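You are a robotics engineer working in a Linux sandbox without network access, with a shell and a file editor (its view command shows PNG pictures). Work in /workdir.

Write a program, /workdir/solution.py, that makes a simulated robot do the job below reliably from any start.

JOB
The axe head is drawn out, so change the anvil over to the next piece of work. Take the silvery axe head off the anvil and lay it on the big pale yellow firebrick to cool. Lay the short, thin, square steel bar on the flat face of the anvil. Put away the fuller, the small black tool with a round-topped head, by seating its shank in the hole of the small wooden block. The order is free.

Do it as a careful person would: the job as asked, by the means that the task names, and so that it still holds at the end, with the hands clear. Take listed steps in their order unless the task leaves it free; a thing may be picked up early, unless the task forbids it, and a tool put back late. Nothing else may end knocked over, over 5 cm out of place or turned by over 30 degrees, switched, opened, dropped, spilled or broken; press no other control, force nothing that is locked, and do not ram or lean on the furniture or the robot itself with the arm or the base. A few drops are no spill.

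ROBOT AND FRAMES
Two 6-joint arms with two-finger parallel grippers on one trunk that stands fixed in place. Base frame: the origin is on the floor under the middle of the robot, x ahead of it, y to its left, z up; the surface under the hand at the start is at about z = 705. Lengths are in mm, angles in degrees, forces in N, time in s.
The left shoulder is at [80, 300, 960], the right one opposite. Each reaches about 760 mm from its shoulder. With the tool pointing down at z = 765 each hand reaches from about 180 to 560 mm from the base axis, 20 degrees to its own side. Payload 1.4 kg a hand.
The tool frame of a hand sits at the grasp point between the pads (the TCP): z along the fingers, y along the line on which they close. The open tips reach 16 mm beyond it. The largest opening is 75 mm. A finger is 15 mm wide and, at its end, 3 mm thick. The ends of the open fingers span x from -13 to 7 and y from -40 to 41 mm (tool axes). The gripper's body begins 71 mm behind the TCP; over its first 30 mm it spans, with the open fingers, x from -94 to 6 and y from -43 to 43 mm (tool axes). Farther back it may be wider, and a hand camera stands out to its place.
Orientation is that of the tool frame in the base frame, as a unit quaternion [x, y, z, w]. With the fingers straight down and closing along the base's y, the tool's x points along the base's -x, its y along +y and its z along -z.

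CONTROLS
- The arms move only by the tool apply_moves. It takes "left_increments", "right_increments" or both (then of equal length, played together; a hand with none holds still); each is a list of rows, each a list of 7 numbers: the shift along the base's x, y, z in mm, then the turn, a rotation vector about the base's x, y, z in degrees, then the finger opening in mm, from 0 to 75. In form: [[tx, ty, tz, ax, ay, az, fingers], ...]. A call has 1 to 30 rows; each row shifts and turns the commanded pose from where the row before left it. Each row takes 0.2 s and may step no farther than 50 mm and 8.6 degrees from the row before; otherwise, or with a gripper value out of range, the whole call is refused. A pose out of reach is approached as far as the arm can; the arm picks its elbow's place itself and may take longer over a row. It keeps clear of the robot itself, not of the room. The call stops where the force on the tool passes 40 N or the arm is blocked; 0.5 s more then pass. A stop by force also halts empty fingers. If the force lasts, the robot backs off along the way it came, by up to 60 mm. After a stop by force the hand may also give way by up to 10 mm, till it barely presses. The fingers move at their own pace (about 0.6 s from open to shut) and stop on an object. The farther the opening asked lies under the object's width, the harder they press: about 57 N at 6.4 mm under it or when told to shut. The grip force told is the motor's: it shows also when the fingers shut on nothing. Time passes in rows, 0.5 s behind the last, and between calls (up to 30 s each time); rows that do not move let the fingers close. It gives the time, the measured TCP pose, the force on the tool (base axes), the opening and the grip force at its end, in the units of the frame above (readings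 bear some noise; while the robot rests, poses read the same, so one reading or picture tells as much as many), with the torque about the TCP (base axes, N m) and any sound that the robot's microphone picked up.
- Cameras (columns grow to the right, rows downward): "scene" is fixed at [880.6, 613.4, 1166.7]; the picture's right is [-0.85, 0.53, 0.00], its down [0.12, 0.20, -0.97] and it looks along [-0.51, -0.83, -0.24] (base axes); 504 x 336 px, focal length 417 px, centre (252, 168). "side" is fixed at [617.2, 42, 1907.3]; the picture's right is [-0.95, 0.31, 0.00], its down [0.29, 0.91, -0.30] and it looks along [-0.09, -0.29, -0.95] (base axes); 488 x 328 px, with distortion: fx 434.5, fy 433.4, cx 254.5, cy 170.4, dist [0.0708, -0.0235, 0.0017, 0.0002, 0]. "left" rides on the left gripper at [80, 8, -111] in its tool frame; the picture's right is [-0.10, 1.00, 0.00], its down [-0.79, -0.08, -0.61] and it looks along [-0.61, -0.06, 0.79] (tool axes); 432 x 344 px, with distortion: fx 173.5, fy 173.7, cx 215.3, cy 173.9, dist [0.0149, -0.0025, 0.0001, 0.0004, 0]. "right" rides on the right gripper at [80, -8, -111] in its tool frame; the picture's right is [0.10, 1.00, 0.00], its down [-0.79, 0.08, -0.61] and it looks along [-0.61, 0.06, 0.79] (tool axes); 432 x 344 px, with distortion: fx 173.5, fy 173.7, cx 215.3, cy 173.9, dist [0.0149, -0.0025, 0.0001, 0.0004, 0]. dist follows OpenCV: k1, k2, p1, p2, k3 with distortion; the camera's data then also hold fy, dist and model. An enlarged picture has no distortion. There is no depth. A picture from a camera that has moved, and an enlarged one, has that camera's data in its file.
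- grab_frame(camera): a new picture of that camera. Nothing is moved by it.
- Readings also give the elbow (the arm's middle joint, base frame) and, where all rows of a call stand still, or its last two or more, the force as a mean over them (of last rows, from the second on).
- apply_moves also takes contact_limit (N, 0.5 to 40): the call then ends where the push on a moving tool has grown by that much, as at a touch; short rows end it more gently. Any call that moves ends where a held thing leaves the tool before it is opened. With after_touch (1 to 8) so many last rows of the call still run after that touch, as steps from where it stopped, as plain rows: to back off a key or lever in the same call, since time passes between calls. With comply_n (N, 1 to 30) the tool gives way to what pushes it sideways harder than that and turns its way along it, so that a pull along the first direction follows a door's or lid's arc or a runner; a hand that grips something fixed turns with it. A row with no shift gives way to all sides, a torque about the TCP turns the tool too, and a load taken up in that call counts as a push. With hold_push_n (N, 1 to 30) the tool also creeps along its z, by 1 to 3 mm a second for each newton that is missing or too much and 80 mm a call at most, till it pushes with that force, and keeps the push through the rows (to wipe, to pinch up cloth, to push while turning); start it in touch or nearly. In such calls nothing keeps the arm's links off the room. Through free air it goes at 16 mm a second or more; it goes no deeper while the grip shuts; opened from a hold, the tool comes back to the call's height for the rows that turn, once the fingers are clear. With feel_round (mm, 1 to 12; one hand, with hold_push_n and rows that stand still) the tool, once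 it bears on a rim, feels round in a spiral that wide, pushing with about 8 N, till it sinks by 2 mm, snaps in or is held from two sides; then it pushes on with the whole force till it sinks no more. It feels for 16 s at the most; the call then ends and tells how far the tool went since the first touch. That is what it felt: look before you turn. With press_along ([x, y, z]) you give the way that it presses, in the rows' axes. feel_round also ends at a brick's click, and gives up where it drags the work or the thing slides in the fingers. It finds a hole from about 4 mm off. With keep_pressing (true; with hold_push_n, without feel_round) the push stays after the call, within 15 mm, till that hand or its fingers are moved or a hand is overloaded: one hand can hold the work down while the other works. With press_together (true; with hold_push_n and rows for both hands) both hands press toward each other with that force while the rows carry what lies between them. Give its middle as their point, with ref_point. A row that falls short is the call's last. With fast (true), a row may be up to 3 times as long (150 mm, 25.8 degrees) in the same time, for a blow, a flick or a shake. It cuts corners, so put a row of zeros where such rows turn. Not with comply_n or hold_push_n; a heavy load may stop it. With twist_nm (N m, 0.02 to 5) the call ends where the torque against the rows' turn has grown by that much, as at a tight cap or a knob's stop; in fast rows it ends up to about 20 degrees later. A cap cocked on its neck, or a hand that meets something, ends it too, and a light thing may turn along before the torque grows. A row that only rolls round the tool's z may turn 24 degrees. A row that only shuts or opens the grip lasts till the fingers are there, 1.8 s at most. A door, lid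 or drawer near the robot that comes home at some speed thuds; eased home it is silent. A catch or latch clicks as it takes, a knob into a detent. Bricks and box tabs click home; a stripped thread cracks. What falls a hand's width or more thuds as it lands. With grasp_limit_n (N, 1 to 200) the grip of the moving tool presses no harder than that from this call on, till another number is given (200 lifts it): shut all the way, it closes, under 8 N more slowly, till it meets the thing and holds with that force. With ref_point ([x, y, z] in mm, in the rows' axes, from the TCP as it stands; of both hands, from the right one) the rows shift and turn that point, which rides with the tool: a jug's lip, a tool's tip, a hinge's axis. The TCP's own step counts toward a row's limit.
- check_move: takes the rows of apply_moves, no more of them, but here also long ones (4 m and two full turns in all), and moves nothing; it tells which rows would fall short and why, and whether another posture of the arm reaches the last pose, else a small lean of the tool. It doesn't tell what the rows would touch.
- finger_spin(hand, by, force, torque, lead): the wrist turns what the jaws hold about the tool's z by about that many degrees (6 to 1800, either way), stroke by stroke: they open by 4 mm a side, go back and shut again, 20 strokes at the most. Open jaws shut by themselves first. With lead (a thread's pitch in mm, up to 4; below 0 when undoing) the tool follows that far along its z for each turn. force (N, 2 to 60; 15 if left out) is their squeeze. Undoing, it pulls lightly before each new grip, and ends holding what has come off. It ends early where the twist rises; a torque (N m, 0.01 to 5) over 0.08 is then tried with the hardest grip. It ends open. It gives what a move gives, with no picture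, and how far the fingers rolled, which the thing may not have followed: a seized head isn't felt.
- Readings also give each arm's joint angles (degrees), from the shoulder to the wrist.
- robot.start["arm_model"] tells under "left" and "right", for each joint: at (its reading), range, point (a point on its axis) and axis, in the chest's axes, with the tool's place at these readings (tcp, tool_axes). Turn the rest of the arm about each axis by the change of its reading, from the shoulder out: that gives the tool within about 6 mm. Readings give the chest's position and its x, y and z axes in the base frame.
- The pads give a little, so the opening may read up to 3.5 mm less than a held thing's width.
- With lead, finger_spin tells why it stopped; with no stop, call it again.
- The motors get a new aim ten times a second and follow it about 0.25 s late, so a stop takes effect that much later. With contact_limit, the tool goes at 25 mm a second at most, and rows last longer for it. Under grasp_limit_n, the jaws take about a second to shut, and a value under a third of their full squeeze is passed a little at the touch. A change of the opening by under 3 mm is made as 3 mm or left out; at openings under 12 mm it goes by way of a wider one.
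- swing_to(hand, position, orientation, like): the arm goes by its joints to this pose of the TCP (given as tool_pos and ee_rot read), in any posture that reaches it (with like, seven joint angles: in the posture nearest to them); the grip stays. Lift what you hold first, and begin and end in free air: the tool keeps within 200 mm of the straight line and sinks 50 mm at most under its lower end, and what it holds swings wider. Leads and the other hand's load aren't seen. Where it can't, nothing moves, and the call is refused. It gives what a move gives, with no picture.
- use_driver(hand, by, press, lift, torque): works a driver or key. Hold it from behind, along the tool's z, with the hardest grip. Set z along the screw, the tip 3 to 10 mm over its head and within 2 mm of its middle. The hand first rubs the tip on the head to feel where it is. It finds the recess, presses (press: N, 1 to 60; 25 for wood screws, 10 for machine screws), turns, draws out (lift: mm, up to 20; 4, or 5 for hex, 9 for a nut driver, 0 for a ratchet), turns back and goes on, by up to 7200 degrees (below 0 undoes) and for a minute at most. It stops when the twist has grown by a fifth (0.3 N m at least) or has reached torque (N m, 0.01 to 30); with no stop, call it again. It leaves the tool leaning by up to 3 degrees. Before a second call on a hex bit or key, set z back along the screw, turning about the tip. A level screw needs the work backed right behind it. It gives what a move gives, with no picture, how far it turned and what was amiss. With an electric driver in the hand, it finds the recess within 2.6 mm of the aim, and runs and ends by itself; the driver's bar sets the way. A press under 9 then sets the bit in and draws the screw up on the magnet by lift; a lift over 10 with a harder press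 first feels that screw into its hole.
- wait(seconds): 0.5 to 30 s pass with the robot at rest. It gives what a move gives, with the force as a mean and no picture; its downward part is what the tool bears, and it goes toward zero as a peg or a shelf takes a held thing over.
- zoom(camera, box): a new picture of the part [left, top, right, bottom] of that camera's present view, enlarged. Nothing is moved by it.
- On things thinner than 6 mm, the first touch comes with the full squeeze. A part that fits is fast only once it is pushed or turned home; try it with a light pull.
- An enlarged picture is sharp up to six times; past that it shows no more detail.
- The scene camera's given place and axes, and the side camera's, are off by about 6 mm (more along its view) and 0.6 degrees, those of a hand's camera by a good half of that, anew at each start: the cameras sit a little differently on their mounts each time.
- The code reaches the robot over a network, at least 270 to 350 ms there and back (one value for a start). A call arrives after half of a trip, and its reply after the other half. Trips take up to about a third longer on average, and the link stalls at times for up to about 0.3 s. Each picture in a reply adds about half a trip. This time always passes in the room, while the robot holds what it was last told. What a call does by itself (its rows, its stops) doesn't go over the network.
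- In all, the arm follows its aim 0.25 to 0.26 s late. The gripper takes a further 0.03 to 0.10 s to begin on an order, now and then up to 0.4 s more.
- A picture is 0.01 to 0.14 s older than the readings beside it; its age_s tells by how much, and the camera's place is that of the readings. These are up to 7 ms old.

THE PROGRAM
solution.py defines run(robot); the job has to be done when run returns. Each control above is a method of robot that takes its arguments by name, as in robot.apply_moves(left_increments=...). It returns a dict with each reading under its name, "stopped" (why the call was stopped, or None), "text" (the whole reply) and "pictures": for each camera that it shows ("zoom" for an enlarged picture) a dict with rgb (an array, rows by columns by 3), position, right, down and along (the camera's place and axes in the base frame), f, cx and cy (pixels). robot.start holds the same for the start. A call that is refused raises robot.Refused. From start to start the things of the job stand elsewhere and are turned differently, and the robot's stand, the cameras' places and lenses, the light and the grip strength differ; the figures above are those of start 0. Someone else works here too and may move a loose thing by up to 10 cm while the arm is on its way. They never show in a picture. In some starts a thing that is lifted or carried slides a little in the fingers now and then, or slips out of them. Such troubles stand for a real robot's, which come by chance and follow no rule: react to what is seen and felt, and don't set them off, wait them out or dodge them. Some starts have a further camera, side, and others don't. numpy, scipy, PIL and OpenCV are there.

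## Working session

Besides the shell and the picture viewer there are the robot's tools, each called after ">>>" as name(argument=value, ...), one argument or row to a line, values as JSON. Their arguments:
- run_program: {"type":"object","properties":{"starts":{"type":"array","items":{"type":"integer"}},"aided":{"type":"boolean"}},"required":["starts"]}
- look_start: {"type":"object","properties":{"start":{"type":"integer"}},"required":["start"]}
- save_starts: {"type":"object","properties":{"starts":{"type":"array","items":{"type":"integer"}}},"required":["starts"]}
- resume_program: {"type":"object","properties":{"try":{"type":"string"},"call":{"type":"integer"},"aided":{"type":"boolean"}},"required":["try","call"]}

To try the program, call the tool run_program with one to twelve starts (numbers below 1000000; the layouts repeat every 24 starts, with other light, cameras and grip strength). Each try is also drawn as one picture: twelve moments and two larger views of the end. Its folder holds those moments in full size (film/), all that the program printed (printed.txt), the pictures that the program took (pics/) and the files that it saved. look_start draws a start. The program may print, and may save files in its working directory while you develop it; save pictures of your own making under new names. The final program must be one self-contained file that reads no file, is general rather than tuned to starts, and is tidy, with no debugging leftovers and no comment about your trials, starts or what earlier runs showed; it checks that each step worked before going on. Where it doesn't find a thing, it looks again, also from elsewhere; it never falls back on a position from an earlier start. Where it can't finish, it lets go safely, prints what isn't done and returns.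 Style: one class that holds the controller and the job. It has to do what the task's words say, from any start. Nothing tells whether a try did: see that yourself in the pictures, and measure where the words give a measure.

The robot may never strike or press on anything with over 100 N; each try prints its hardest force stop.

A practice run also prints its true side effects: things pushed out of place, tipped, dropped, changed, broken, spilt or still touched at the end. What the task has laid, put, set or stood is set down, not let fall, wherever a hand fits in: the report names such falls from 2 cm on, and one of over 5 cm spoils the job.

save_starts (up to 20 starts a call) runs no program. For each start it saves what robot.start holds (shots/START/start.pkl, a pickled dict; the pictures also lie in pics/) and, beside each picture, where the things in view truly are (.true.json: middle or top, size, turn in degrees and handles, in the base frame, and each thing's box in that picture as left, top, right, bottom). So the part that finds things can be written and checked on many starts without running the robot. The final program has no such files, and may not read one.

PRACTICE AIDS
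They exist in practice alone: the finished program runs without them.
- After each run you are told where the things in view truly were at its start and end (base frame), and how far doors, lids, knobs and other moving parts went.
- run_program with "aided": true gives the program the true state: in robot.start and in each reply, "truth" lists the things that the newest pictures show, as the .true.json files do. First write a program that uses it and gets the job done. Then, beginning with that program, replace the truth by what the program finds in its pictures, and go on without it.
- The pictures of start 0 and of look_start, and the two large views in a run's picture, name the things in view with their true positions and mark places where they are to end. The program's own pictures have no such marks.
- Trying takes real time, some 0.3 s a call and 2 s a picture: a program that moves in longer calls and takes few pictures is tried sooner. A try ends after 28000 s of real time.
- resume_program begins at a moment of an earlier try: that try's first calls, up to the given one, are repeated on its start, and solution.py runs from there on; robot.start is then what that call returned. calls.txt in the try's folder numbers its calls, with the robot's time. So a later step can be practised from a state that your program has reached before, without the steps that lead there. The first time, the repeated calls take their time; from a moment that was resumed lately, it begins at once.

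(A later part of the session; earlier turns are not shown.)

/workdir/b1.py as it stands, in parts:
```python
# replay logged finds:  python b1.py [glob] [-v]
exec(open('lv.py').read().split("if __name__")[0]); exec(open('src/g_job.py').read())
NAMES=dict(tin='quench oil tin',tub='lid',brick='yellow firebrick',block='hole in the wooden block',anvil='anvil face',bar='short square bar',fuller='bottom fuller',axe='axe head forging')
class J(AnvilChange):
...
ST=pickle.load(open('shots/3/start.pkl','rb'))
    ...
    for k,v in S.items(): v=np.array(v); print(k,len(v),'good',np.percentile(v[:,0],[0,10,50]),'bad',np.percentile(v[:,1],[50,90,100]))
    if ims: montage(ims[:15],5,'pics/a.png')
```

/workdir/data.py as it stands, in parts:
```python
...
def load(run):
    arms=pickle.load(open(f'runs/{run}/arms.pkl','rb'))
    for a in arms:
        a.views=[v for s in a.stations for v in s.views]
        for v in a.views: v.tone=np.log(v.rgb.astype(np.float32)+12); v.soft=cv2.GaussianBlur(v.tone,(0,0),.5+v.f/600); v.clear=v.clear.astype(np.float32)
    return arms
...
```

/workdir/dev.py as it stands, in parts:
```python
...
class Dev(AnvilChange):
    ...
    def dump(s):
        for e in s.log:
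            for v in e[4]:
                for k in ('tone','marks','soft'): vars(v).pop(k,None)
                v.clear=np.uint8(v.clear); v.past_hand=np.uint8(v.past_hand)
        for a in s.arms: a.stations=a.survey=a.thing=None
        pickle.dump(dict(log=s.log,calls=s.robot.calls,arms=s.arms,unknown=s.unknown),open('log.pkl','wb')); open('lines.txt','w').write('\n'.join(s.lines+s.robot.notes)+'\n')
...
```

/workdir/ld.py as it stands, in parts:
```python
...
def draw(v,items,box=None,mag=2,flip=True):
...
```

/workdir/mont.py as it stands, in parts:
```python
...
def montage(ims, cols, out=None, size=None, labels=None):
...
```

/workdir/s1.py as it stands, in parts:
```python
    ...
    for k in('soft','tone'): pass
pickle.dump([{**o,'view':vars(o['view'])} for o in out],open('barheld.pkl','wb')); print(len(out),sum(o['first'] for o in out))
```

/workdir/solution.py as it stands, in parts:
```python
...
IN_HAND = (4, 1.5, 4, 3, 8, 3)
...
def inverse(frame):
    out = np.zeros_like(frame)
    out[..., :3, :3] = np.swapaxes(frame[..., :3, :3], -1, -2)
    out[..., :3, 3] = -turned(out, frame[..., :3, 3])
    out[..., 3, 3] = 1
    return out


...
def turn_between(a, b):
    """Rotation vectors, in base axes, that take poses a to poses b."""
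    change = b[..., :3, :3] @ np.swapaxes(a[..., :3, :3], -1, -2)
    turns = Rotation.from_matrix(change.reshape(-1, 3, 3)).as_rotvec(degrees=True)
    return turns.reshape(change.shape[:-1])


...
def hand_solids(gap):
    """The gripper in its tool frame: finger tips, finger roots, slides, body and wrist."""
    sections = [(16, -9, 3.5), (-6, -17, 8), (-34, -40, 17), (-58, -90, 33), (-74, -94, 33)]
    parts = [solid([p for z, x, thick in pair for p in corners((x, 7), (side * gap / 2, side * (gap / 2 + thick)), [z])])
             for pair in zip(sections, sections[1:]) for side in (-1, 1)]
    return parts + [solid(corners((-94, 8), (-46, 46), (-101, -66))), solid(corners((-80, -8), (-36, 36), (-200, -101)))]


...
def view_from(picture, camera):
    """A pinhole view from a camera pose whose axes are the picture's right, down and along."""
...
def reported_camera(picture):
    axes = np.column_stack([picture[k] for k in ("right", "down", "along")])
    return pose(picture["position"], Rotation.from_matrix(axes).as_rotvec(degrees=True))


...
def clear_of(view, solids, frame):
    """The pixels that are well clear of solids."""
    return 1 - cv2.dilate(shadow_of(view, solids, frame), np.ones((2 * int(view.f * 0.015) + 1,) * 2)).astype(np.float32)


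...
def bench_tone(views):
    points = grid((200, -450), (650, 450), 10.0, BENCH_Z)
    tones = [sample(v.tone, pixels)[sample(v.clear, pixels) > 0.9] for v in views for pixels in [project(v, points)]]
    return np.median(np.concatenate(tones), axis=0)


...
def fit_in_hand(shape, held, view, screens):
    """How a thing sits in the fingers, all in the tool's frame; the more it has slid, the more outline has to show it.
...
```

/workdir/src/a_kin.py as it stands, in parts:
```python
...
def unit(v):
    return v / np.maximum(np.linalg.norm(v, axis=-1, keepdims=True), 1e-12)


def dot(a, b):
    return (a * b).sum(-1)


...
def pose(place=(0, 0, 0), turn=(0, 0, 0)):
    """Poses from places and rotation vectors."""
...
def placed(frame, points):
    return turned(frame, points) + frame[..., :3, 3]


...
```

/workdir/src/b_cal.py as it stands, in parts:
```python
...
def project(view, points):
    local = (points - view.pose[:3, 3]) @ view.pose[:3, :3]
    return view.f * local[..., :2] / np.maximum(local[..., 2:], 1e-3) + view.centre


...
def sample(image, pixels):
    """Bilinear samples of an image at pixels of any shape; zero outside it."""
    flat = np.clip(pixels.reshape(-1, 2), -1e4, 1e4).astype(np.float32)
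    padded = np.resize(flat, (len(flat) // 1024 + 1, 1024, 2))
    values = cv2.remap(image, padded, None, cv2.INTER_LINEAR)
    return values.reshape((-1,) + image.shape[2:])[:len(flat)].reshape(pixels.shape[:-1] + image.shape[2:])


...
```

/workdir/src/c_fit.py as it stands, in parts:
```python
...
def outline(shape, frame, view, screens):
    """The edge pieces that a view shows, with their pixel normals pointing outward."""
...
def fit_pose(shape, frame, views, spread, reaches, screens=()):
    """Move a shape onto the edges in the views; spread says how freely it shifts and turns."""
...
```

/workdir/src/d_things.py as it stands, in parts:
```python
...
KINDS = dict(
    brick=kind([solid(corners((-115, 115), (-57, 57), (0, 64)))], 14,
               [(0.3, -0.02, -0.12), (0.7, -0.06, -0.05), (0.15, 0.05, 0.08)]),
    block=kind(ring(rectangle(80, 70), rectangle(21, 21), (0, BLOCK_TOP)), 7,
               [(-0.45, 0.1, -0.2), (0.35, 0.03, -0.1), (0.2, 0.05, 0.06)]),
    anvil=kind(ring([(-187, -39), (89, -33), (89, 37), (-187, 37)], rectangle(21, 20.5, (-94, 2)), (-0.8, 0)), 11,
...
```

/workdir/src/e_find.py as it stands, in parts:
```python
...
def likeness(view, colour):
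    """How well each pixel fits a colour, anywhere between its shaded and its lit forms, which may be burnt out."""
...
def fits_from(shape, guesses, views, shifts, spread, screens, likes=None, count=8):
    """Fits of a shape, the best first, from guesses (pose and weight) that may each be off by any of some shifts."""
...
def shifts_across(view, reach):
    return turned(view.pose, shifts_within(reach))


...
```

```bash
cd /workdir; cat > s2.py <<'EOF'
src=open('b1.py').read(); exec(src[:src.rindex("if __name__")])
D=pickle.load(open('barheld.pkl','rb')); sh=KINDS['bar']
def scores(frame,view,screens):
    likes=[likeness(view,sh.colour)]; res=[]
    for slides in (np.arange(-12,13,6),np.r_[-90:-29:6,30:91:6]):
        sft=(np.outer(slides,frame[:3,0])[:,None]+shifts_across(view,4)).reshape(-1,3)
        f=fits_from(sh,[(frame,1)],[view],sft,(3,3,3,3,3,3),screens,likes)[0]
        res+= [f.score,(f.frame-frame)[:3,3]@frame[:3,0]]
    return res
R=[];t=time.time()
for o in D:
    v=Record(**o['view']); v.clear=v.past_hand; scr=[Record(shape=KINDS[k],frame=f) for k,f in o['others']]; F=o['frame']
    sg=np.sign(F[:3,0]@(v.pose[:3,3]-F[:3,3]))
    row=[scores(F@pose(-d*sg*X),v,scr) for d in (0,-60,-35,35,60)]
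    err=np.array(o['T']['centre'])-F[:3,3] if o['T'] else np.zeros(3)
    R.append(row); print(o['run'],o['call'],'F' if o['first'] else ' ',f'err {err@F[:3,0]*sg:5.1f}',' | '.join(f'{a:.2f} {c:.2f} {d*sg:4.0f}' for a,b,c,d in row))
pickle.dump(R,open('s2.pkl','wb')); print(time.time()-t)
EOF
python s2.py
```

```text
029_start41 119 F err   3.4 0.66 0.45  -28 | 0.58 0.65  -54 | 0.65 0.64  -34 | 0.49 0.65   34 | 0.48 0.53   55
029_start41 122   err   9.0 0.63 0.22  -68 | 0.60 0.63  -60 | 0.63 0.47  -52 | 0.40 0.12  -72 | 0.42 0.64   58
029_start42 68 F err   1.8 0.66 0.45  -48 | 0.67 0.95  -62 | 0.75 0.94  -37 | 0.57 0.16  -90 | 0.45 0.95   58
029_start42 73   err   4.1 0.62 0.37  -28 | 0.62 0.67  -32 | 0.70 0.90  -33 | 0.49 0.91   36 | 0.30 0.63   64
029_start43 76 F err  -4.2 0.70 0.16  -89 | 0.67 0.65  -70 | 0.61 0.66  -45 | 0.50 0.09  -91 | 0.42 0.63   52
029_start43 80   err  -6.9 0.65 0.23  -70 | 0.65 0.60  -78 | 0.65 0.64  -44 | 0.62 0.12  -83 | 0.31 0.57   57
029_start44 71 F err  -3.1 0.66 0.21  -79 | 0.66 0.62  -78 | 0.57 0.67  -45 | 0.53 0.14  -91 | 0.43 0.41   56
029_start44 131 F err   3.3 0.67 0.17  -92 | 0.56 0.65  -69 | 0.59 0.44  -75 | 0.51 0.64   29 | 0.47 0.67   51
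029_start44 134   err   3.7 0.67 0.18  -91 | 0.68 0.63  -72 | 0.62 0.31  -83 | 0.47 0.63   39 | 0.42 0.67   50
029_start45 127 F err   0.8 0.92 0.51  -43 | 0.70 0.65  -49 | 0.62 0.69  -42 | 0.51 0.90   33 | 0.49 0.92   60
029_start45 130   err   5.9 1.08 0.55  -28 | 0.71 0.74  -40 | 0.74 0.80  -30 | 0.59 0.70   39 | 0.35 1.08   60
029_start46 72 F err  -8.2 0.55 0.60  -29 | 0.49 0.67  -84 | 0.50 0.68  -60 | 0.70 0.46  -28 | 0.46 0.69   36
029_start46 76   err  -0.2 0.64 0.10  -83 | 0.44 0.56  -77 | 0.41 0.39  -64 | 0.55 0.65   32 | 0.22 0.64   59
029_start47 69 F err   4.5 0.83 0.43  -38 | 0.72 0.69  -34 | 0.72 0.56  -40 | 0.41 0.59   35 | 0.36 0.83   60
029_start47 73   err  -0.7 0.81 0.66  -48 | 0.88 0.77  -29 | 0.87 1.08  -38 | 0.67 1.08   33 | 0.54 1.03   59
029_start49 76 F err   1.6 0.64 0.16  -77 | 0.56 0.61  -71 | 0.54 0.49  -28 | 0.46 0.55   36 | 0.46 0.54   60
029_start49 79   err   2.9 0.82 0.50  -30 | 0.71 0.69  -28 | 0.73 0.66  -30 | 0.44 0.81   34 | 0.47 0.91   59
031_start26 69 F err   0.3 0.64 0.43  -29 | 0.64 0.69  -50 | 0.64 0.61  -49 | 0.47 0.63   29 | 0.37 0.68   48
031_start26 72   err   0.3 1.06 0.53  -33 | 0.72 0.78  -44 | 0.73 0.70  -30 | 0.58 1.03   33 | 0.38 1.06   60
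031_start27 150 F err   1.2 0.80 0.43  -58 | 0.61 0.69  -68 | 0.66 0.66  -48 | 0.53 0.80   35 | 0.41 0.80   60
031_start27 152   err   1.5 0.65 0.10  -77 | 0.62 0.58  -67 | 0.57 0.55  -48 | 0.40 0.65   35 | 0.22 0.65   60
031_start28 89 F err   2.5 0.71 0.21  -66 | 0.60 0.63  -49 | 0.56 0.70  -42 | 0.45 0.17  -36 | 0.37 0.64   52
031_start28 92   err   1.6 0.97 0.47  -34 | 0.68 0.66  -49 | 0.59 0.64  -43 | 0.48 0.62   38 | 0.36 0.64   49
031_start29 85 F err   1.4 0.72 0.24  -68 | 0.67 0.71  -60 | 0.68 0.67  -44 | 0.49 0.73   35 | 0.45 0.72   60
031_start29 89   err   4.2 0.73 0.21  -82 | 0.71 0.72  -68 | 0.71 0.52  -52 | 0.55 0.08  -72 | 0.55 0.73   61
031_start29 149 F err   4.1 0.69 0.30  -82 | 0.70 0.47  -75 | 0.65 0.44  -87 | 0.53 0.30  -87 | 0.39 0.29  -60
031_start29 212 F err   2.4 0.62 0.49  -42 | 0.49 0.57  -58 | 0.44 0.65  -37 | 0.48 0.58   34 | 0.30 0.45   30
031_start29 236 F err   5.1 0.62 0.57  -41 | 0.47 0.57  -58 | 0.46 0.63  -39 | 0.47 0.63   35 | 0.31 0.60   60
031_start29 240   err   2.9 0.67 0.32  -30 | 0.46 0.68  -68 | 0.41 0.31  -60 | 0.35 0.66   36 | 0.18 0.67   60
031_start30 85 F err  -3.2 0.61 0.15  -92 | 0.55 0.58  -69 | 0.71 0.45  -84 | 0.46 0.23  -85 | 0.47 0.65   44
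031_start30 89   err   2.0 0.64 0.08  -70 | 0.55 0.57  -59 | 0.54 0.64  -38 | 0.41 0.99   34 | 0.26 0.64   59
031_start31 121 F err   0.8 0.78 0.48  -33 | 0.61 0.58  -44 | 0.57 0.64  -46 | 0.45 0.68   35 | 0.30 0.68   60
031_start31 124   err   1.1 0.69 0.11  -71 | 0.53 0.64  -71 | 0.64 0.52  -69 | 0.50 0.69   35 | 0.30 0.69   59
031_start32 69 F err  -0.8 0.61 0.09  -84 | 0.54 0.58  -72 | 0.61 0.31  -89 | 0.36 0.21  -80 | 0.35 0.61   50
031_start32 72   err   4.0 0.58 0.17  -80 | 0.67 0.70  -30 | 0.70 0.66  -36 | 0.36 0.59   36 | 0.30 0.58   61
031_start33 68 F err  -4.0 0.60 0.22  -92 | 0.63 0.64  -74 | 0.68 0.59  -37 | 0.46 0.61   33 | 0.46 0.58   58
031_start33 91 F err  -2.6 0.68 0.18  -79 | 0.64 0.67  -57 | 0.64 0.47  -58 | 0.46 0.61   33 | 0.37 0.63   46
031_start33 94   err  -0.2 0.67 0.18  -87 | 0.74 0.67  -55 | 0.63 0.34  -91 | 0.44 0.61   32 | 0.36 0.62   57
031_start34 68 F err  -1.5 0.72 0.18  -79 | 0.64 0.67  -66 | 0.66 0.46  -57 | 0.44 0.15  -91 | 0.40 0.67   54
031_start34 72   err  -5.5 1.06 0.43  -28 | 0.62 0.69  -30 | 0.75 0.77  -39 | 0.59 0.84   32 | 0.32 0.77   57
031_start35 141 F err   1.7 0.65 0.25  -59 | 0.62 0.52  -88 | 0.59 0.53  -37 | 0.42 0.63   29 | 0.45 0.65   53
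031_start35 144   err   3.2 0.69 0.15  -67 | 0.67 0.69  -59 | 0.68 0.34  -74 | 0.45 0.67   34 | 0.34 0.69   60
031_start36 102 F err   4.9 0.72 0.43  -57 | 0.65 0.70  -66 | 0.63 0.68  -44 | 0.46 0.70   37 | 0.39 0.72   61
031_start36 126 F err   3.7 0.66 0.41  -57 | 0.58 0.57  -88 | 0.62 0.65  -47 | 0.53 0.56   28 | 0.41 0.65   50
031_start36 129   err   8.2 0.64 0.22  -67 | 0.71 0.49  -83 | 0.65 0.34  -82 | 0.48 0.62   38 | 0.45 0.63   63
031_start37 72 F err   2.6 0.72 0.15  -91 | 0.58 0.64  -70 | 0.63 0.47  -57 | 0.58 0.66   33 | 0.42 0.72   61
031_start37 75   err   2.2 0.75 0.15  -68 | 0.63 0.46  -82 | 0.66 0.54  -31 | 0.45 0.74   36 | 0.37 0.75   60
033_start64 73 F err   1.7 0.66 0.25  -77 | 0.72 0.65  -67 | 0.64 0.65  -45 | 0.57 0.68   34 | 0.53 0.66   61
033_start64 76   err  -0.0 0.65 0.11  -77 | 0.80 0.65  -70 | 0.65 0.29  -89 | 0.49 0.58   38 | 0.42 0.65   51
033_start65 73 F err   5.9 0.68 0.55  -28 | 0.58 0.55  -88 | 0.57 0.69  -37 | 0.46 0.70   32 | 0.40 0.68   59
033_start65 76   err   8.8 0.64 0.17  -76 | 0.70 0.63  -65 | 0.68 0.48  -63 | 0.49 0.56   40 | 0.36 0.54   65
033_start66 69 F err   1.1 0.68 0.17  -85 | 0.65 0.65  -62 | 0.63 0.45  -84 | 0.54 0.19  -92 | 0.46 0.65   58
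033_start66 72   err   1.7 0.68 0.14  -82 | 0.68 0.65  -69 | 0.67 0.33  -83 | 0.49 0.69   37 | 0.40 0.68   61
033_start67 109 F err  -4.4 0.64 0.37  -28 | 0.54 0.58  -62 | 0.52 0.64  -48 | 0.66 0.25  -92 | 0.40 0.64   47
033_start67 115   err   1.8 0.76 0.12  -86 | 0.64 0.72  -66 | 0.73 0.74  -36 | 0.53 0.75   34 | 0.53 0.76   60
033_start67 141 F err   3.0 0.78 0.28  -36 | 0.43 0.75  -61 | 0.42 0.75  -36 | 0.28 0.72   35 | 0.26 0.78   56
033_start67 145   err   2.4 0.51 0.16  -30 | 0.35 0.45  -70 | 0.33 0.60  -40 | 0.16 0.47   36 | 0.16 0.61   56
033_start68 71 F err   1.1 0.67 0.09  -91 | 0.51 0.55  -77 | 0.50 0.24  -89 | 0.62 0.12  -90 | 0.41 0.65   44
033_start68 74   err   2.9 0.69 0.11  -91 | 0.54 0.94  -57 | 0.58 0.37  -81 | 0.40 0.67   32 | 0.42 0.69   59
033_start69 69 F err   1.0 0.67 0.22  -68 | 0.66 0.65  -70 | 0.66 0.65  -37 | 0.55 0.67   36 | 0.39 0.67   60
033_start69 72   err   2.5 0.68 0.20  -68 | 0.69 0.65  -71 | 0.64 0.49  -67 | 0.45 0.59   34 | 0.42 0.61   59
033_start70 70 F err -11.3 0.65 0.23  -71 | 0.60 0.66  -79 | 0.57 0.62  -51 | 0.65 0.16  -68 | 0.45 0.63   47
033_start70 75   err  -4.0 0.74 0.55  -48 | 0.63 0.55  -86 | 0.65 0.69  -47 | 0.55 0.71   33 | 0.55 0.71   57
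033_start71 67 F err   3.0 0.70 0.17  -70 | 0.62 0.68  -63 | 0.62 0.49  -65 | 0.44 0.69   35 | 0.18 0.70   59
033_start71 70   err   3.9 0.48 0.15  -64 | 0.67 0.46  -69 | 0.63 0.35  -64 | 0.43 0.45   39 | 0.29 0.48   62
033_start72 96 F err   4.1 0.65 0.21  -82 | 0.55 0.71  -66 | 0.58 0.46  -58 | 0.54 0.72   29 | 0.41 0.65   60
033_start72 99   err   4.9 0.68 0.16  -91 | 0.81 0.65  -53 | 0.69 0.40  -87 | 0.49 1.05   36 | 0.46 0.65   67
033_start73 75 F err   2.9 0.63 0.14  -73 | 0.51 0.67  -70 | 0.54 0.72  -40 | 0.50 0.69   30 | 0.32 0.62   58
033_start73 78   err   3.0 0.65 0.29  -66 | 0.52 0.65  -63 | 0.59 0.39  -72 | 0.43 0.67   35 | 0.39 0.68   60
033_start74 165 F err   2.9 0.84 0.10  -91 | 0.65 0.83  -61 | 0.61 0.84  -36 | 0.60 0.82   33 | 0.28 0.84   59
033_start74 168   err   1.3 1.01 0.15  -73 | 0.60 0.65  -43 | 0.57 0.61  -43 | 0.54 0.99   35 | 0.23 1.01   59
033_start75 67 F err  -1.9 0.67 0.15  -67 | 0.55 0.72  -77 | 0.50 0.60  -44 | 0.69 0.08  -79 | 0.39 0.69   43
033_start75 70   err  -5.7 0.67 0.23  -70 | 0.57 0.66  -71 | 0.55 0.64  -49 | 0.52 0.12  -53 | 0.48 0.65   52
037_start76 91 F err   3.6 0.64 0.54  -28 | 0.60 0.67  -69 | 0.60 0.48  -52 | 0.51 0.66   28 | 0.40 0.66   51
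037_start76 114 F err   2.0 0.60 0.35  -63 | 0.59 0.68  -65 | 0.61 0.44  -81 | 0.48 0.61   34 | 0.45 0.60   60
037_start76 120   err   1.9 0.74 0.39  -65 | 0.74 0.74  -59 | 0.77 0.54  -46 | 0.56 0.17  -74 | 0.36 0.74   62
037_start76 145 F err   1.5 0.78 0.35  -30 | 0.41 0.69  -57 | 0.41 0.72  -38 | 0.34 0.77   36 | 0.32 0.78   60
037_start76 149   err   1.7 0.55 0.18  -60 | 0.42 0.62  -59 | 0.41 0.25  -28 | 0.29 0.54   36 | 0.16 0.55   61
037_start76 173 F err   0.5 0.35 0.13  -36 | 0.30 0.33  -60 | 0.17 0.35  -40 | 0.14 0.26   42 | 0.05 0.05  -78
037_start76 175   err   0.6 0.33 0.13  -48 | 0.21 0.28  -55 | 0.18 0.33  -40 | 0.14 0.34   37 | 0.13 0.35   61
037_start77 143 F err   3.4 0.56 0.23  -90 | 0.50 0.58  -64 | 0.42 0.52  -36 | 0.24 0.54   35 | 0.20 0.56   59
037_start77 146   err   1.8 0.65 0.21  -54 | 0.45 0.49  -57 | 0.35 0.65  -36 | 0.35 0.65   35 | 0.23 0.65   60
037_start78 70 F err   6.0 0.70 0.07  -84 | 0.63 0.61  -58 | 0.61 0.62  -39 | 0.47 0.64   32 | 0.28 0.61   51
037_start78 73   err   4.6 0.68 0.10  -72 | 0.66 0.47  -79 | 0.65 0.18  -84 | 0.51 0.68   36 | 0.25 0.68   61
037_start79 73 F err   2.5 0.69 0.16  -86 | 0.67 0.70  -52 | 0.78 0.68  -36 | 0.51 0.70   36 | 0.41 0.69   61
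037_start79 76   err   1.0 0.66 0.09  -83 | 0.66 0.63  -56 | 0.69 0.43  -57 | 0.47 0.66   35 | 0.33 0.66   60
037_start80 85 F err  -2.4 0.64 0.48  -34 | 0.48 0.62  -72 | 0.55 0.67  -41 | 0.64 0.56   27 | 0.31 0.59   48
037_start80 91   err   3.1 0.62 0.22  -58 | 0.42 0.61  -63 | 0.44 0.34  -70 | 0.53 0.62   35 | 0.22 0.62   60
037_start81 70 F err -13.9 0.47 0.33  -67 | 0.48 0.55  -89 | 0.51 0.44  -85 | 0.52 0.23  -64 | 0.45 0.51   31
037_start81 75   err -11.4 0.62 0.32  -83 | 0.53 0.61  -77 | 0.55 0.43  -90 | 0.63 0.29  -53 | 0.44 0.61   42
037_start82 116 F err   2.8 0.74 0.24  -71 | 0.76 0.79  -37 | 0.79 0.71  -31 | 0.48 0.76   34 | 0.45 0.81   60
037_start82 119   err   0.4 1.04 0.51  -34 | 0.71 0.64  -29 | 0.71 0.67  -29 | 0.52 1.03   36 | 0.37 1.04   61
037_start83 99 F err   3.2 0.69 0.17  -77 | 0.67 0.43  -91 | 0.66 0.43  -52 | 0.48 0.16  -47 | 0.34 0.62   53
037_start83 122 F err  -2.9 0.72 0.11  -67 | 0.63 0.55  -77 | 0.63 0.70  -41 | 0.67 0.08  -83 | 0.37 0.69   43
037_start83 126   err   3.8 0.96 0.12  -79 | 0.55 0.63  -67 | 0.60 0.45  -65 | 0.61 0.68   35 | 0.35 0.68   59
037_start83 157 F err  -0.7 0.28 0.17  -35 | 0.16 0.23  -41 | 0.23 0.25  -35 | 0.17 0.23   37 | 0.12 0.08  -30
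037_start83 159   err  -0.5 0.32 0.16  -35 | 0.16 0.19  -33 | 0.16 0.28  -41 | 0.20 0.26   36 | 0.07 0.32   55
037_start84 70 F err   0.9 0.99 0.43  -48 | 0.71 0.99  -60 | 0.72 0.76  -44 | 0.53 0.93   35 | 0.43 0.94   59
037_start84 73   err   3.4 0.73 0.33  -58 | 0.76 0.76  -50 | 0.68 1.03  -37 | 0.54 1.06   35 | 0.36 0.99   58
037_start85 68 F err   1.2 0.66 0.17  -78 | 0.61 0.64  -68 | 0.56 0.64  -40 | 0.52 0.61   30 | 0.35 0.64   57
037_start85 71   err   0.3 0.67 0.17  -83 | 0.60 0.63  -72 | 0.58 0.57  -44 | 0.48 0.68   34 | 0.31 0.67   59
037_start85 95 F err  -0.6 0.43 0.26  -30 | 0.33 0.27  -84 | 0.29 0.37  -36 | 0.36 0.39   35 | 0.06 0.39   59
037_start85 99   err   0.8 0.39 0.07  -60 | 0.29 0.31  -40 | 0.28 0.41  -41 | 0.13 0.36   35 | 0.05 0.05  -42
037_start86 101 F err   0.6 0.75 0.35  -87 | 0.66 0.78  -65 | 0.72 0.75  -45 | 0.45 0.69   32 | 0.47 0.71   56
037_start86 106   err   4.1 0.72 0.54  -46 | 0.79 0.71  -52 | 0.74 0.71  -33 | 0.58 0.71   35 | 0.53 0.72   58
037_start86 131 F err   6.6 0.77 0.40  -30 | 0.52 0.74  -59 | 0.52 0.75  -33 | 0.39 0.77   36 | 0.16 0.77   61
037_start86 134   err   7.4 0.42 0.14  -77 | 0.46 0.62  -58 | 0.42 0.32  -58 | 0.47 0.35   39 | 0.26 0.50   42
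037_start86 161 F err   2.0 0.20 0.07  -90 | 0.20 0.25  -34 | 0.13 0.23  -42 | 0.11 0.25   30 | 0.07 0.28   61
037_start86 163   err   2.4 0.18 0.08  -54 | 0.20 0.24  -60 | 0.18 0.22  -41 | 0.12 0.13   53 | 0.08 0.29   60
037_start87 74 F err  -6.6 0.62 0.43  -58 | 0.58 0.65  -84 | 0.56 0.64  -59 | 0.64 0.13  -85 | 0.50 0.62   48
037_start87 78   err  -1.3 0.67 0.14  -91 | 0.52 0.60  -76 | 0.53 0.43  -65 | 0.42 0.68   34 | 0.31 0.67   59
33.08608150482178
```

```bash
cd /workdir; sed -n '136,149p;236,255p;582,596p' solution.py; cat > s3.py <<'EOF'
src=open('b1.py').read(); exec(src[:src.rindex("if __name__")])
import json
from PIL import Image
sh=KINDS['bar']; j=J(Record(start=ST)); arm=[a for a in j.arms if a.name=='right'][0]
def pict(run,n):
    f=glob.glob(f'runs/{run}/pics/{n:03d}_*.json')[0]; p=json.load(open(f)); p['rgb']=np.array(Image.open(f[:-4]+'png').convert('RGB')); return p
def view(run,n,bench):
    p=pict(run,n); v=view_from(p,arm.mount); v.clear=v.past_hand=clear_of(v,hand_solids(11),np.eye(4)); v.bench=bench; return v
run='038_start98'
sv=[]
for f in sorted(glob.glob(f'runs/{run}/pics/*_right.json'))[1:8]:
    p=pict(run,int(f.split('/')[-1][:3])); v=view_from(p,reported_camera(p)); v.clear=clear_of(v,hand_solids(75),reported_camera(p)@inverse(arm.mount)); sv.append(v)
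bench=bench_tone(sv)
v=view(run,210,bench)
g=[(inverse(G),1) for G in sh.grasps]
f=fits_from(sh,g,[v],shifts_across(v,12)*(X+Z),IN_HAND,[],count=30)[0]; held=f.frame; print(f.score,held)
def scores(frame,view,screens):
    likes=[likeness(view,sh.colour)]; res=[]
    for slides in (np.arange(-12,13,6),np.r_[-90:-29:6,30:91:6]):
        sft=(np.outer(slides,frame[:3,0])[:,None]+shifts_across(view,4)).reshape(-1,3)
        f=fits_from(sh,[(frame,1)],[view],sft,(3,3,3,3,3,3),screens,likes)[0]
        res+= [f.score,(f.frame-frame)[:3,3]@frame[:3,0]]; ims.append(draw(view,[(sh,f.frame)],mag=1,flip=False))
    return np.array(res)
ims=[]
for n in (210,215,126,131):
    v=view(run,n,bench); print(n,scores(held,v,[])); h=fit_in_hand(sh,held,v,[]); print('   refit',(h@inverse(held))[:3,3],turn_between(held,h)); ims.append(draw(v,[(sh,h)],mag=1,flip=False))
montage(ims,3,'pics/a.png')
EOF
python s3.py
```

```text
# ---------------------------------------------------------------- arm kinematics

def arm_from(start, hand):
    model, chest = start["arm_model"][hand], np.array(start["chest position"])
    arm = Record(name=hand, at=np.array(model["at"])[JOINTS], limits=np.array(model["range"])[JOINTS],
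                 points=np.array(model["point"])[JOINTS] + chest, axes=unit(np.array(model["axis"])[JOINTS]))
    axes = Rotation.from_matrix(np.array(model["tool_axes"]).T).as_rotvec(degrees=True)
    arm.tool = pose(np.array(model["tcp"]) + chest, axes)
    arm.limits[2, 0] = ELBOW_BENT
    arm.base = arm.points[0]
    arm.wrist = arm.points[4] + arm.axes[4] * dot(arm.points[5] - arm.points[4], arm.axes[4])
    arm.home = backward(arm, hand_pose([arm.base[0] + 340, arm.base[1], BENCH_Z + 180], 0, 0))
    return arm

# ---------------------------------------------------------------- pictures

def view_from(picture, camera):
    """A pinhole view from a camera pose whose axes are the picture's right, down and along."""
    rgb, f, centre = picture["rgb"], float(picture["f"]), np.array([picture["cx"], picture["cy"]], float)
    if picture.get("dist") is not None:
        lens = np.array([[f, 0, centre[0]], [0, f, centre[1]], [0, 0, 1]])
        real = lens.copy()
        real[1, 1] = picture.get("fy", f)
        maps = cv2.initUndistortRectifyMap(real, np.array(picture["dist"], float), None, lens, rgb.shape[1::-1], cv2.CV_32FC1)
        rgb = cv2.remap(rgb, *maps, cv2.INTER_CUBIC, borderMode=cv2.BORDER_REPLICATE)
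    tone = np.log(rgb.astype(np.float32) + 12)
    return Record(rgb=rgb, tone=tone, soft=cv2.GaussianBlur(tone, (0, 0), 0.5 + f / 600), f=f, centre=centre, pose=camera)


def reported_camera(picture):
    axes = np.column_stack([picture[k] for k in ("right", "down", "along")])
    return pose(picture["position"], Rotation.from_matrix(axes).as_rotvec(degrees=True))


def bench_tone(views):
    points = grid((200, -450), (650, 450), 10.0, BENCH_Z)
    tones = [sample(v.tone, pixels)[sample(v.clear, pixels) > 0.9] for v in views for pixels in [project(v, points)]]
    return np.median(np.concatenate(tones), axis=0)


def likeness(view, colour):
    """How well each pixel fits a colour, anywhere between its shaded and its lit forms, which may be burnt out."""
    to_colour = np.array([(0, 1, 0), (1, -1, -1), (0, 0, 1)])
    forms = np.linspace(colour[:-2], colour[1:-1], 7).reshape(-1, 3)
    forms = np.float32(np.minimum(forms @ np.linalg.inv(to_colour) + view.bench, np.log(255 + 12)))
    scaled = np.float32(to_colour / colour[-1])
    misfit = np.min([cv2.transform(view.soft - form, scaled.T) ** 2 @ np.ones(3, np.float32) for form in forms], axis=0)
    return 1 / (1 + (misfit / 4) ** 2)

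0.6113417150047358 [[ 0.76  0.04 -0.65  2.69]
 [ 0.06 -1.    0.    0.06]
 [-0.65 -0.04 -0.76 -0.39]
 [ 0.    0.    0.    1.  ]]
210 [  0.62   0.99   0.26 -28.82]
   refit [ 0.63 -0.03 -0.2 ] [-0.04  0.42 -0.03]
215 [  0.43   1.55   0.1  -90.66]
   refit [ 0.17  0.02 -0.09] [0.04 0.36 0.05]
126 [  0.53  18.7    0.11 -64.61]
   refit [ 0.49 -0.02  0.22] [-0.18 -1.2  -0.21]
131 [  0.4    0.28   0.13 -78.69]
   refit [ 0.18  0.   -0.28] [-0.03  0.53 -0.04]
```

View /workdir/pics/a.png

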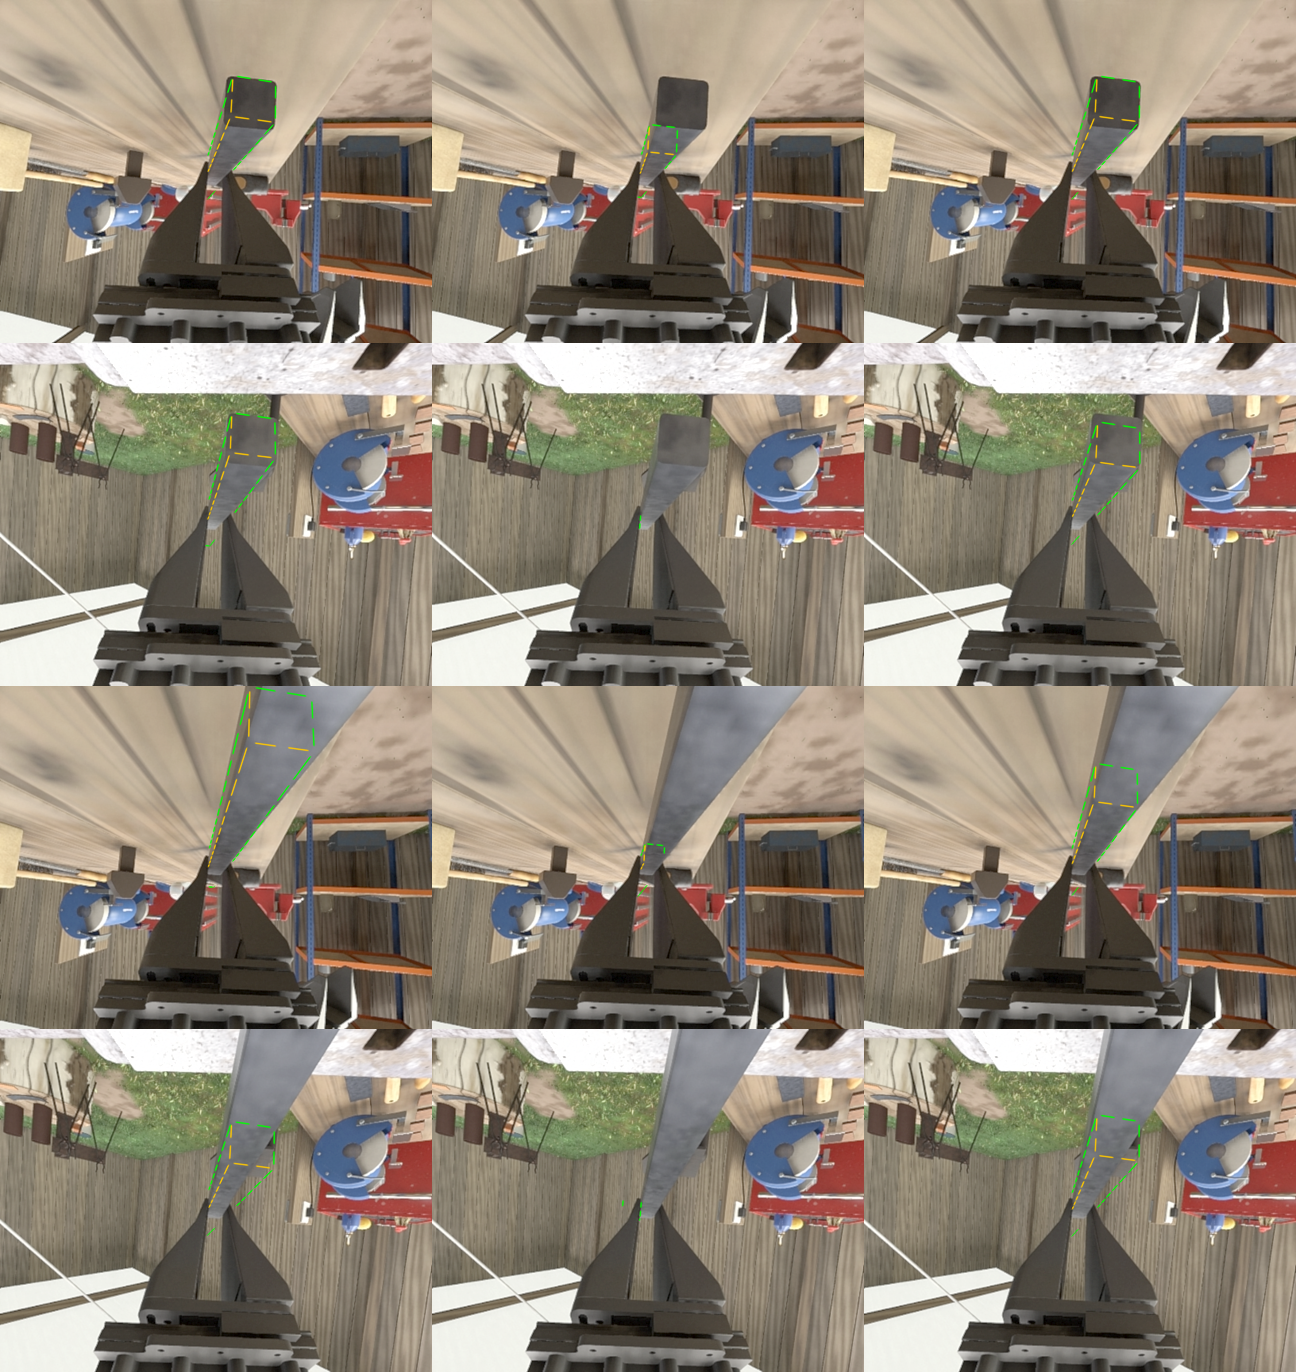

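```bash
cd /workdir; cat > s4.py <<'EOF'
s=open('s3.py').read(); exec(s[:s.index('def scores')])
D=pickle.load(open('barheld.pkl','rb'))
def endcue(frame,view,screens):
    edge=outline(sh,frame,view,screens); local=placed(inverse(frame),edge.points); eye=placed(inverse(frame),view.pose[:3,3])
    atend=local[:,0]*np.sign(eye[0])>84.5
    outward=unit(project(view,edge.points+frame[:3,0]*np.sign(eye[0]))-edge.pixels)
    w=atend*edge.rim*edge.lengths*np.maximum(dot(outward,edge.normals),0)**2
    across=edge.normals*np.maximum(edge.scale,1.5)[:,None]
    step=np.linalg.norm(sample(view.soft,edge.pixels-across)-sample(view.soft,edge.pixels+across),axis=-1)
    like=likeness(view,sh.colour); li=sample(like,edge.pixels-1.5*across); lo=sample(like,edge.pixels+1.5*across)
    W=w.sum()+1e-9
    return np.array([w.sum(),step@w/W,li@w/W,lo@w/W])
for n in (210,215,126,131):
    v=view(run,n,bench); h=fit_in_hand(sh,held,v,[]); print(n,endcue(h,v,[]))
R=[]
for o in D:
    v=Record(**o['view']); v.clear=v.past_hand; scr=[Record(shape=KINDS[k],frame=f) for k,f in o['others']]; F=o['frame']
    sg=np.sign(F[:3,0]@(v.pose[:3,3]-F[:3,3]))
    row=[endcue(F,v,scr)]+[endcue(fit_pose(sh,F@pose(-d*sg*X),[v],np.array(IN_HAND)/2,(1.5,1),scr),v,scr) for d in (35,60)]
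    print(o['run'],o['call'],'F' if o['first'] else ' ',*row)
EOF
python s4.py
```

```text
0.6113417150047358 [[ 0.76  0.04 -0.65  2.69]
 [ 0.06 -1.    0.    0.06]
 [-0.65 -0.04 -0.76 -0.39]
 [ 0.    0.    0.    1.  ]]
210 [14.73  1.81  0.99  0.1 ]
215 [14.78  0.18  0.99  0.74]
126 [14.4   0.02  1.    1.  ]
131 [14.78  0.12  0.99  0.77]
029_start41 119 F [0.73 1.37 0.83 0.14] [12.78  0.15  1.    0.98] [12.67  0.09  0.99  0.97]
029_start41 122   [0. 0. 0. 0.] [12.68  0.18  1.    0.95] [12.54  0.07  1.    1.  ]
029_start42 68 F [0.38 1.28 1.   0.35] [12.45  0.11  0.98  0.98] [12.54  0.12  0.98  0.96]
029_start42 73   [0.74 1.   0.99 0.18] [12.52  0.06  1.    0.97] [12.51  0.03  1.    0.97]
029_start43 76 F [6.93 6.92 0.13 0.06] [12.7   0.24  0.97  0.9 ] [12.6   0.2   0.98  0.93]
029_start43 80   [0.99 0.07 0.25 0.25] [12.71  0.2   1.    0.94] [12.69  0.19  1.    0.97]
029_start44 71 F [0. 0. 0. 0.] [12.63  0.2   0.95  0.86] [12.52  0.14  0.93  0.82]
029_start44 131 F [0.76 0.01 0.02 0.02] [12.56  0.12  0.91  0.95] [12.55  0.11  0.86  0.88]
029_start44 134   [12.73  2.49  0.98  0.34] [12.54  0.09  1.    0.97] [12.51  0.03  1.    0.99]
029_start45 127 F [0.59 1.05 0.99 0.34] [12.43  0.15  0.97  0.98] [12.44  0.05  0.98  0.96]
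029_start45 130   [6.63 6.2  1.   0.02] [12.47  0.16  1.    0.98] [12.43  0.09  1.    0.98]
029_start46 72 F [0.83 0.29 0.03 0.32] [12.62  0.73  0.96  0.94] [12.51  0.28  1.    0.95]
029_start46 76   [12.89  0.91  0.98  0.01] [12.75  0.26  1.    0.97] [12.68  0.14  1.    0.97]
029_start47 69 F [12.65  1.7   0.89  0.04] [12.41  0.05  1.    0.98] [12.4   0.11  0.97  0.96]
029_start47 73   [0.28 1.89 0.98 0.08] [12.43  0.11  1.    0.98] [12.41  0.04  0.99  0.97]
029_start49 76 F [6.81 6.81 0.21 0.03] [12.55  0.09  0.99  0.98] [12.48  0.03  0.97  0.97]
029_start49 79   [6.46 8.22 0.89 0.02] [12.37  0.08  1.    0.97] [12.34  0.02  1.    1.  ]
031_start26 69 F [0.7  0.69 0.52 0.3 ] [12.6   0.03  0.97  0.95] [12.45  0.08  0.95  0.95]
031_start26 72   [0.66 2.42 0.99 0.21] [12.47  0.05  1.    0.98] [12.44  0.04  1.    0.98]
031_start27 150 F [12.72  1.01  0.93  0.62] [12.5   0.12  0.98  0.98] [12.48  0.04  0.98  0.97]
031_start27 152   [12.75  2.71  1.    0.1 ] [12.57  0.14  1.    1.  ] [12.53  0.05  1.    0.98]
031_start28 89 F [0.45 0.78 0.46 0.34] [12.38  0.08  0.99  0.99] [12.38  0.07  1.    0.98]
031_start28 92   [12.5   2.28  0.99  0.11] [12.4   0.06  1.    0.97] [12.38  0.04  1.    0.98]
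031_start29 85 F [6.91 2.26 1.   0.06] [12.57  0.15  0.99  0.98] [12.55  0.09  0.99  0.97]
031_start29 89   [12.83  4.3   0.73  0.04] [12.57  0.16  1.    0.97] [12.53  0.14  1.    0.97]
031_start29 149 F [0. 0. 0. 0.] [12.52  0.14  1.    0.91] [12.39  0.1   1.    0.98]
031_start29 212 F [15.04  1.54  0.86  0.13] [14.99  0.31  1.    0.83] [12.36  0.14  0.96  0.85]
031_start29 236 F [14.59  1.47  0.82  0.13] [14.64  0.14  1.    0.95] [12.26  0.15  0.99  0.91]
031_start29 240   [14.61  0.67  0.94  0.05] [14.47  0.14  1.    0.99] [12.28  0.09  1.    0.98]
031_start30 85 F [0. 0. 0. 0.] [12.47  0.26  0.98  0.92] [12.51  0.13  0.97  0.97]
031_start30 89   [12.59  2.54  0.97  0.11] [12.48  0.07  1.    0.97] [12.4   0.05  1.    0.99]
031_start31 121 F [12.72  1.33  0.6   0.34] [12.58  0.12  0.94  0.97] [12.55  0.05  0.95  0.93]
031_start31 124   [12.71  2.47  0.99  0.15] [12.56  0.05  1.    0.96] [12.54  0.03  1.    0.98]
031_start32 69 F [0.88 0.38 0.02 0.29] [12.62  0.07  0.99  0.97] [12.65  0.05  0.98  0.95]
031_start32 72   [12.84  2.32  0.99  0.18] [12.61  0.1   1.    0.96] [12.64  0.04  1.    0.97]
031_start33 68 F [0.81 0.03 0.2  0.25] [12.56  0.03  1.    0.97] [12.58  0.07  0.98  0.97]
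031_start33 91 F [0.85 0.1  0.42 0.37] [12.56  0.06  0.99  0.97] [12.55  0.09  0.96  0.96]
031_start33 94   [0.43 0.08 0.1  0.09] [12.54  0.21  0.99  0.97] [12.5   0.06  1.    0.97]
031_start34 68 F [0.77 0.56 0.03 0.19] [12.58  0.05  0.99  0.98] [12.55  0.1   0.98  0.97]
031_start34 72   [0.72 0.19 0.47 0.16] [12.64  0.27  1.    0.96] [12.62  0.19  1.    0.99]
031_start35 141 F [6.55 5.59 0.25 0.  ] [12.64  0.11  0.95  0.96] [12.58  0.09  0.94  0.93]
031_start35 144   [12.99  4.79  1.    0.01] [12.77  0.12  1.    0.95] [12.72  0.05  1.    0.97]
031_start36 102 F [13.12  3.34  0.8   0.05] [12.8   0.13  0.99  0.98] [12.65  0.03  0.97  0.97]
031_start36 126 F [12.87  1.08  0.81  0.62] [12.62  0.13  0.97  0.97] [12.6   0.08  0.94  0.95]
031_start36 129   [12.8   0.28  0.99  0.94] [12.61  0.06  1.    0.94] [12.57  0.13  1.    0.97]
031_start37 72 F [6.9  1.06 1.   0.25] [12.65  0.1   0.97  0.98] [12.58  0.06  0.98  0.95]
031_start37 75   [12.87  2.28  0.95  0.21] [12.74  0.08  1.    0.94] [12.66  0.05  1.    0.97]
033_start64 73 F [12.82  1.49  0.95  0.04] [12.6   0.1   0.94  0.95] [12.54  0.11  0.96  0.96]
033_start64 76   [12.81  2.57  0.99  0.15] [12.61  0.05  1.    0.96] [12.61  0.09  1.    0.97]
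033_start65 73 F [12.78  1.81  0.94  0.03] [12.5   0.14  0.98  0.98] [12.23  0.18  0.98  0.96]
033_start65 76   [12.76  0.23  0.98  0.92] [12.55  0.09  1.    0.96] [12.2   0.09  1.    0.99]
033_start66 69 F [0.81 1.19 0.77 0.38] [12.56  0.15  0.92  0.96] [12.48  0.06  0.94  0.94]
033_start66 72   [12.84  2.56  0.98  0.23] [12.6   0.13  1.    0.97] [12.5   0.06  1.    1.  ]
033_start67 109 F [0. 0. 0. 0.] [12.54  0.05  1.    0.99] [12.42  0.06  0.99  0.98]
033_start67 115   [12.53  1.54  0.81  0.08] [12.35  0.07  1.    0.98] [12.3   0.14  1.    0.98]
033_start67 141 F [14.23  2.02  0.99  0.11] [13.82  0.75  1.    0.91] [12.4   0.14  1.    1.  ]
033_start67 145   [14.3   0.72  0.99  0.13] [13.88  0.68  1.    0.99] [12.4   0.12  1.    1.  ]
033_start68 71 F [6.77 1.03 1.   0.61] [12.63  0.31  0.98  0.86] [12.2   0.03  0.98  0.97]
033_start68 74   [12.68  2.32  0.99  0.12] [12.62  0.26  1.    0.96] [12.55  0.18  1.    0.98]
033_start69 69 F [6.82 4.91 0.27 0.04] [12.57  0.11  0.98  0.98] [12.52  0.06  0.96  0.96]
033_start69 72   [0.86 0.15 0.56 0.12] [12.59  0.05  1.    0.96] [12.53  0.07  1.    0.98]
033_start70 70 F [7.31 6.1  0.34 0.06] [12.88  0.16  0.98  0.97] [12.75  0.13  0.96  0.98]
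033_start70 75   [12.59  1.98  0.96  0.06] [12.46  0.04  1.    0.97] [12.45  0.08  1.    0.98]
033_start71 67 F [12.83  1.69  0.98  0.04] [12.51  0.11  0.97  0.98] [12.2   0.14  0.94  0.97]
033_start71 70   [12.84  0.09  0.99  0.94] [12.6   0.14  1.    1.  ] [12.21  0.15  1.    0.98]
033_start72 96 F [12.56  1.84  0.82  0.04] [12.38  0.1   0.98  0.97] [12.43  0.1   0.95  0.96]
033_start72 99   [12.54  0.16  0.99  0.97] [12.44  0.09  1.    0.96] [12.42  0.09  1.    0.99]
033_start73 75 F [13.22  1.27  0.96  0.06] [12.84  0.16  0.99  0.94] [12.2   0.18  0.89  0.9 ]
033_start73 78   [13.07  2.11  0.97  0.17] [12.84  0.17  0.99  0.96] [12.74  0.09  0.99  0.96]
033_start74 165 F [12.69  1.3   0.71  0.51] [12.52  0.29  0.94  0.85] [12.53  0.14  0.94  0.82]
033_start74 168   [12.64  2.26  0.94  0.13] [12.48  0.28  1.    0.99] [12.41  0.21  1.    0.99]
033_start75 67 F [0.95 0.44 0.02 0.23] [12.66  0.15  0.88  0.9 ] [12.63  0.24  0.97  0.87]
033_start75 70   [0.79 0.21 0.12 0.06] [12.54  0.03  1.    0.97] [12.5   0.15  1.    0.98]
037_start76 91 F [0. 0. 0. 0.] [12.7   0.07  0.96  0.94] [12.66  0.11  0.95  0.95]
037_start76 114 F [0.53 0.22 0.03 0.02] [12.57  0.05  0.99  0.96] [12.48  0.09  0.95  0.93]
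037_start76 120   [0.82 0.21 0.99 0.13] [12.44  0.15  1.    0.97] [12.37  0.08  0.97  0.96]
037_start76 145 F [15.06  1.92  0.99  0.11] [14.74  0.64  1.    0.95] [12.53  0.07  1.    0.98]
037_start76 149   [15.41  0.13  0.98  0.87] [15.15  0.12  1.    0.86] [12.63  0.07  1.    1.  ]
037_start76 173 F [17.86  0.75  0.74  0.23] [18.35  0.1   1.    0.86] [7.85 0.15 0.97 0.78]
037_start76 175   [17.91  0.33  0.81  0.35] [18.17  0.25  0.84  0.6 ] [7.68 0.06 0.97 0.74]
037_start77 143 F [15.53  0.49  1.    0.47] [12.88  0.03  0.99  1.  ] [11.01  0.43  1.    1.  ]
037_start77 146   [14.91  0.66  0.98  0.14] [15.4   0.05  0.99  0.97] [12.49  0.61  1.    0.99]
037_start78 70 F [12.65  1.99  0.73  0.03] [12.49  0.11  0.92  0.94] [12.21  0.12  0.87  0.92]
037_start78 73   [12.7   2.47  0.99  0.18] [12.56  0.18  1.    0.98] [12.54  0.06  1.    1.  ]
037_start79 73 F [12.99  1.6   0.99  0.05] [12.69  0.07  0.96  0.97] [12.81  0.1   0.96  0.93]
037_start79 76   [6.99 5.89 0.99 0.02] [12.83  0.09  1.    0.94] [12.73  0.05  1.    0.97]
037_start80 85 F [6.8  0.78 0.98 0.3 ] [12.58  0.29  0.96  0.82] [12.19  0.05  0.91  0.91]
037_start80 91   [12.76  2.03  0.96  0.17] [12.58  0.07  1.    1.  ] [12.17  0.04  1.    1.  ]
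037_start81 70 F [0. 0. 0. 0.] [12.89  0.11  0.99  0.95] [12.84  0.04  0.96  0.97]
037_start81 75   [0. 0. 0. 0.] [12.79  0.07  1.    0.95] [12.72  0.05  1.    0.98]
037_start82 116 F [12.61  2.08  0.71  0.03] [12.45  0.05  1.    0.96] [12.52  0.06  1.    0.98]
037_start82 119   [12.7   5.86  0.93  0.01] [12.53  0.03  1.    0.97] [12.52  0.04  1.    0.98]
037_start83 99 F [0. 0. 0. 0.] [12.92  0.04  0.99  0.96] [12.93  0.11  0.99  0.95]
037_start83 122 F [0. 0. 0. 0.] [12.7   0.04  0.97  0.95] [12.73  0.08  0.96  0.94]
037_start83 126   [12.79  2.23  0.98  0.35] [12.56  0.04  1.    0.99] [12.6   0.08  1.    0.98]
037_start83 157 F [18.19  0.4   0.67  0.68] [13.54  0.16  0.92  0.57] [12.76  0.22  0.75  0.48]
037_start83 159   [18.33  0.25  0.49  0.36] [13.2   0.14  0.83  0.55] [8.22 0.21 0.77 0.53]
037_start84 70 F [6.53 7.24 0.86 0.02] [12.42  0.1   0.97  0.97] [12.36  0.05  0.96  0.96]
037_start84 73   [0.53 1.85 0.95 0.16] [12.39  0.05  1.    0.98] [12.36  0.05  1.    0.98]
037_start85 68 F [1.18 1.04 0.58 0.38] [12.76  0.06  0.96  0.94] [12.83  0.07  0.96  0.93]
037_start85 71   [13.14  2.24  0.97  0.17] [12.95  0.04  1.    1.  ] [12.98  0.05  1.    0.94]
037_start85 95 F [17.57  1.04  1.    0.29] [17.39  0.07  1.    1.  ] [7.4  0.05 0.97 0.95]
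037_start85 99   [17.15  0.25  0.99  0.48] [11.11  0.07  1.    1.  ] [4.33 0.02 0.94 0.91]
037_start86 101 F [0. 0. 0. 0.] [13.12  0.05  1.    0.98] [12.88  0.12  1.    0.98]
037_start86 106   [0.83 0.77 0.92 0.16] [12.87  0.16  1.    0.96] [12.78  0.09  0.99  0.96]
037_start86 131 F [14.44  1.91  0.99  0.1 ] [14.23  0.11  0.99  0.99] [12.43  0.1   1.    1.  ]
037_start86 134   [14.59  0.25  0.98  0.79] [14.4   0.22  1.    0.92] [12.43  0.14  1.    1.  ]
037_start86 161 F [4.54 0.56 1.   0.15] [5.37 0.01 1.   0.99] [5.4  0.   0.99 1.  ]
037_start86 163   [4.76 0.56 1.   0.16] [5.23 0.03 1.   1.  ] [4.96 0.02 0.99 0.98]
037_start87 74 F [7.02 6.64 0.29 0.04] [12.81  0.12  0.99  0.97] [12.77  0.13  1.    0.97]
037_start87 78   [12.83  1.59  0.98  0.14] [12.64  0.27  1.    0.99] [12.62  0.1   1.    0.98]
```

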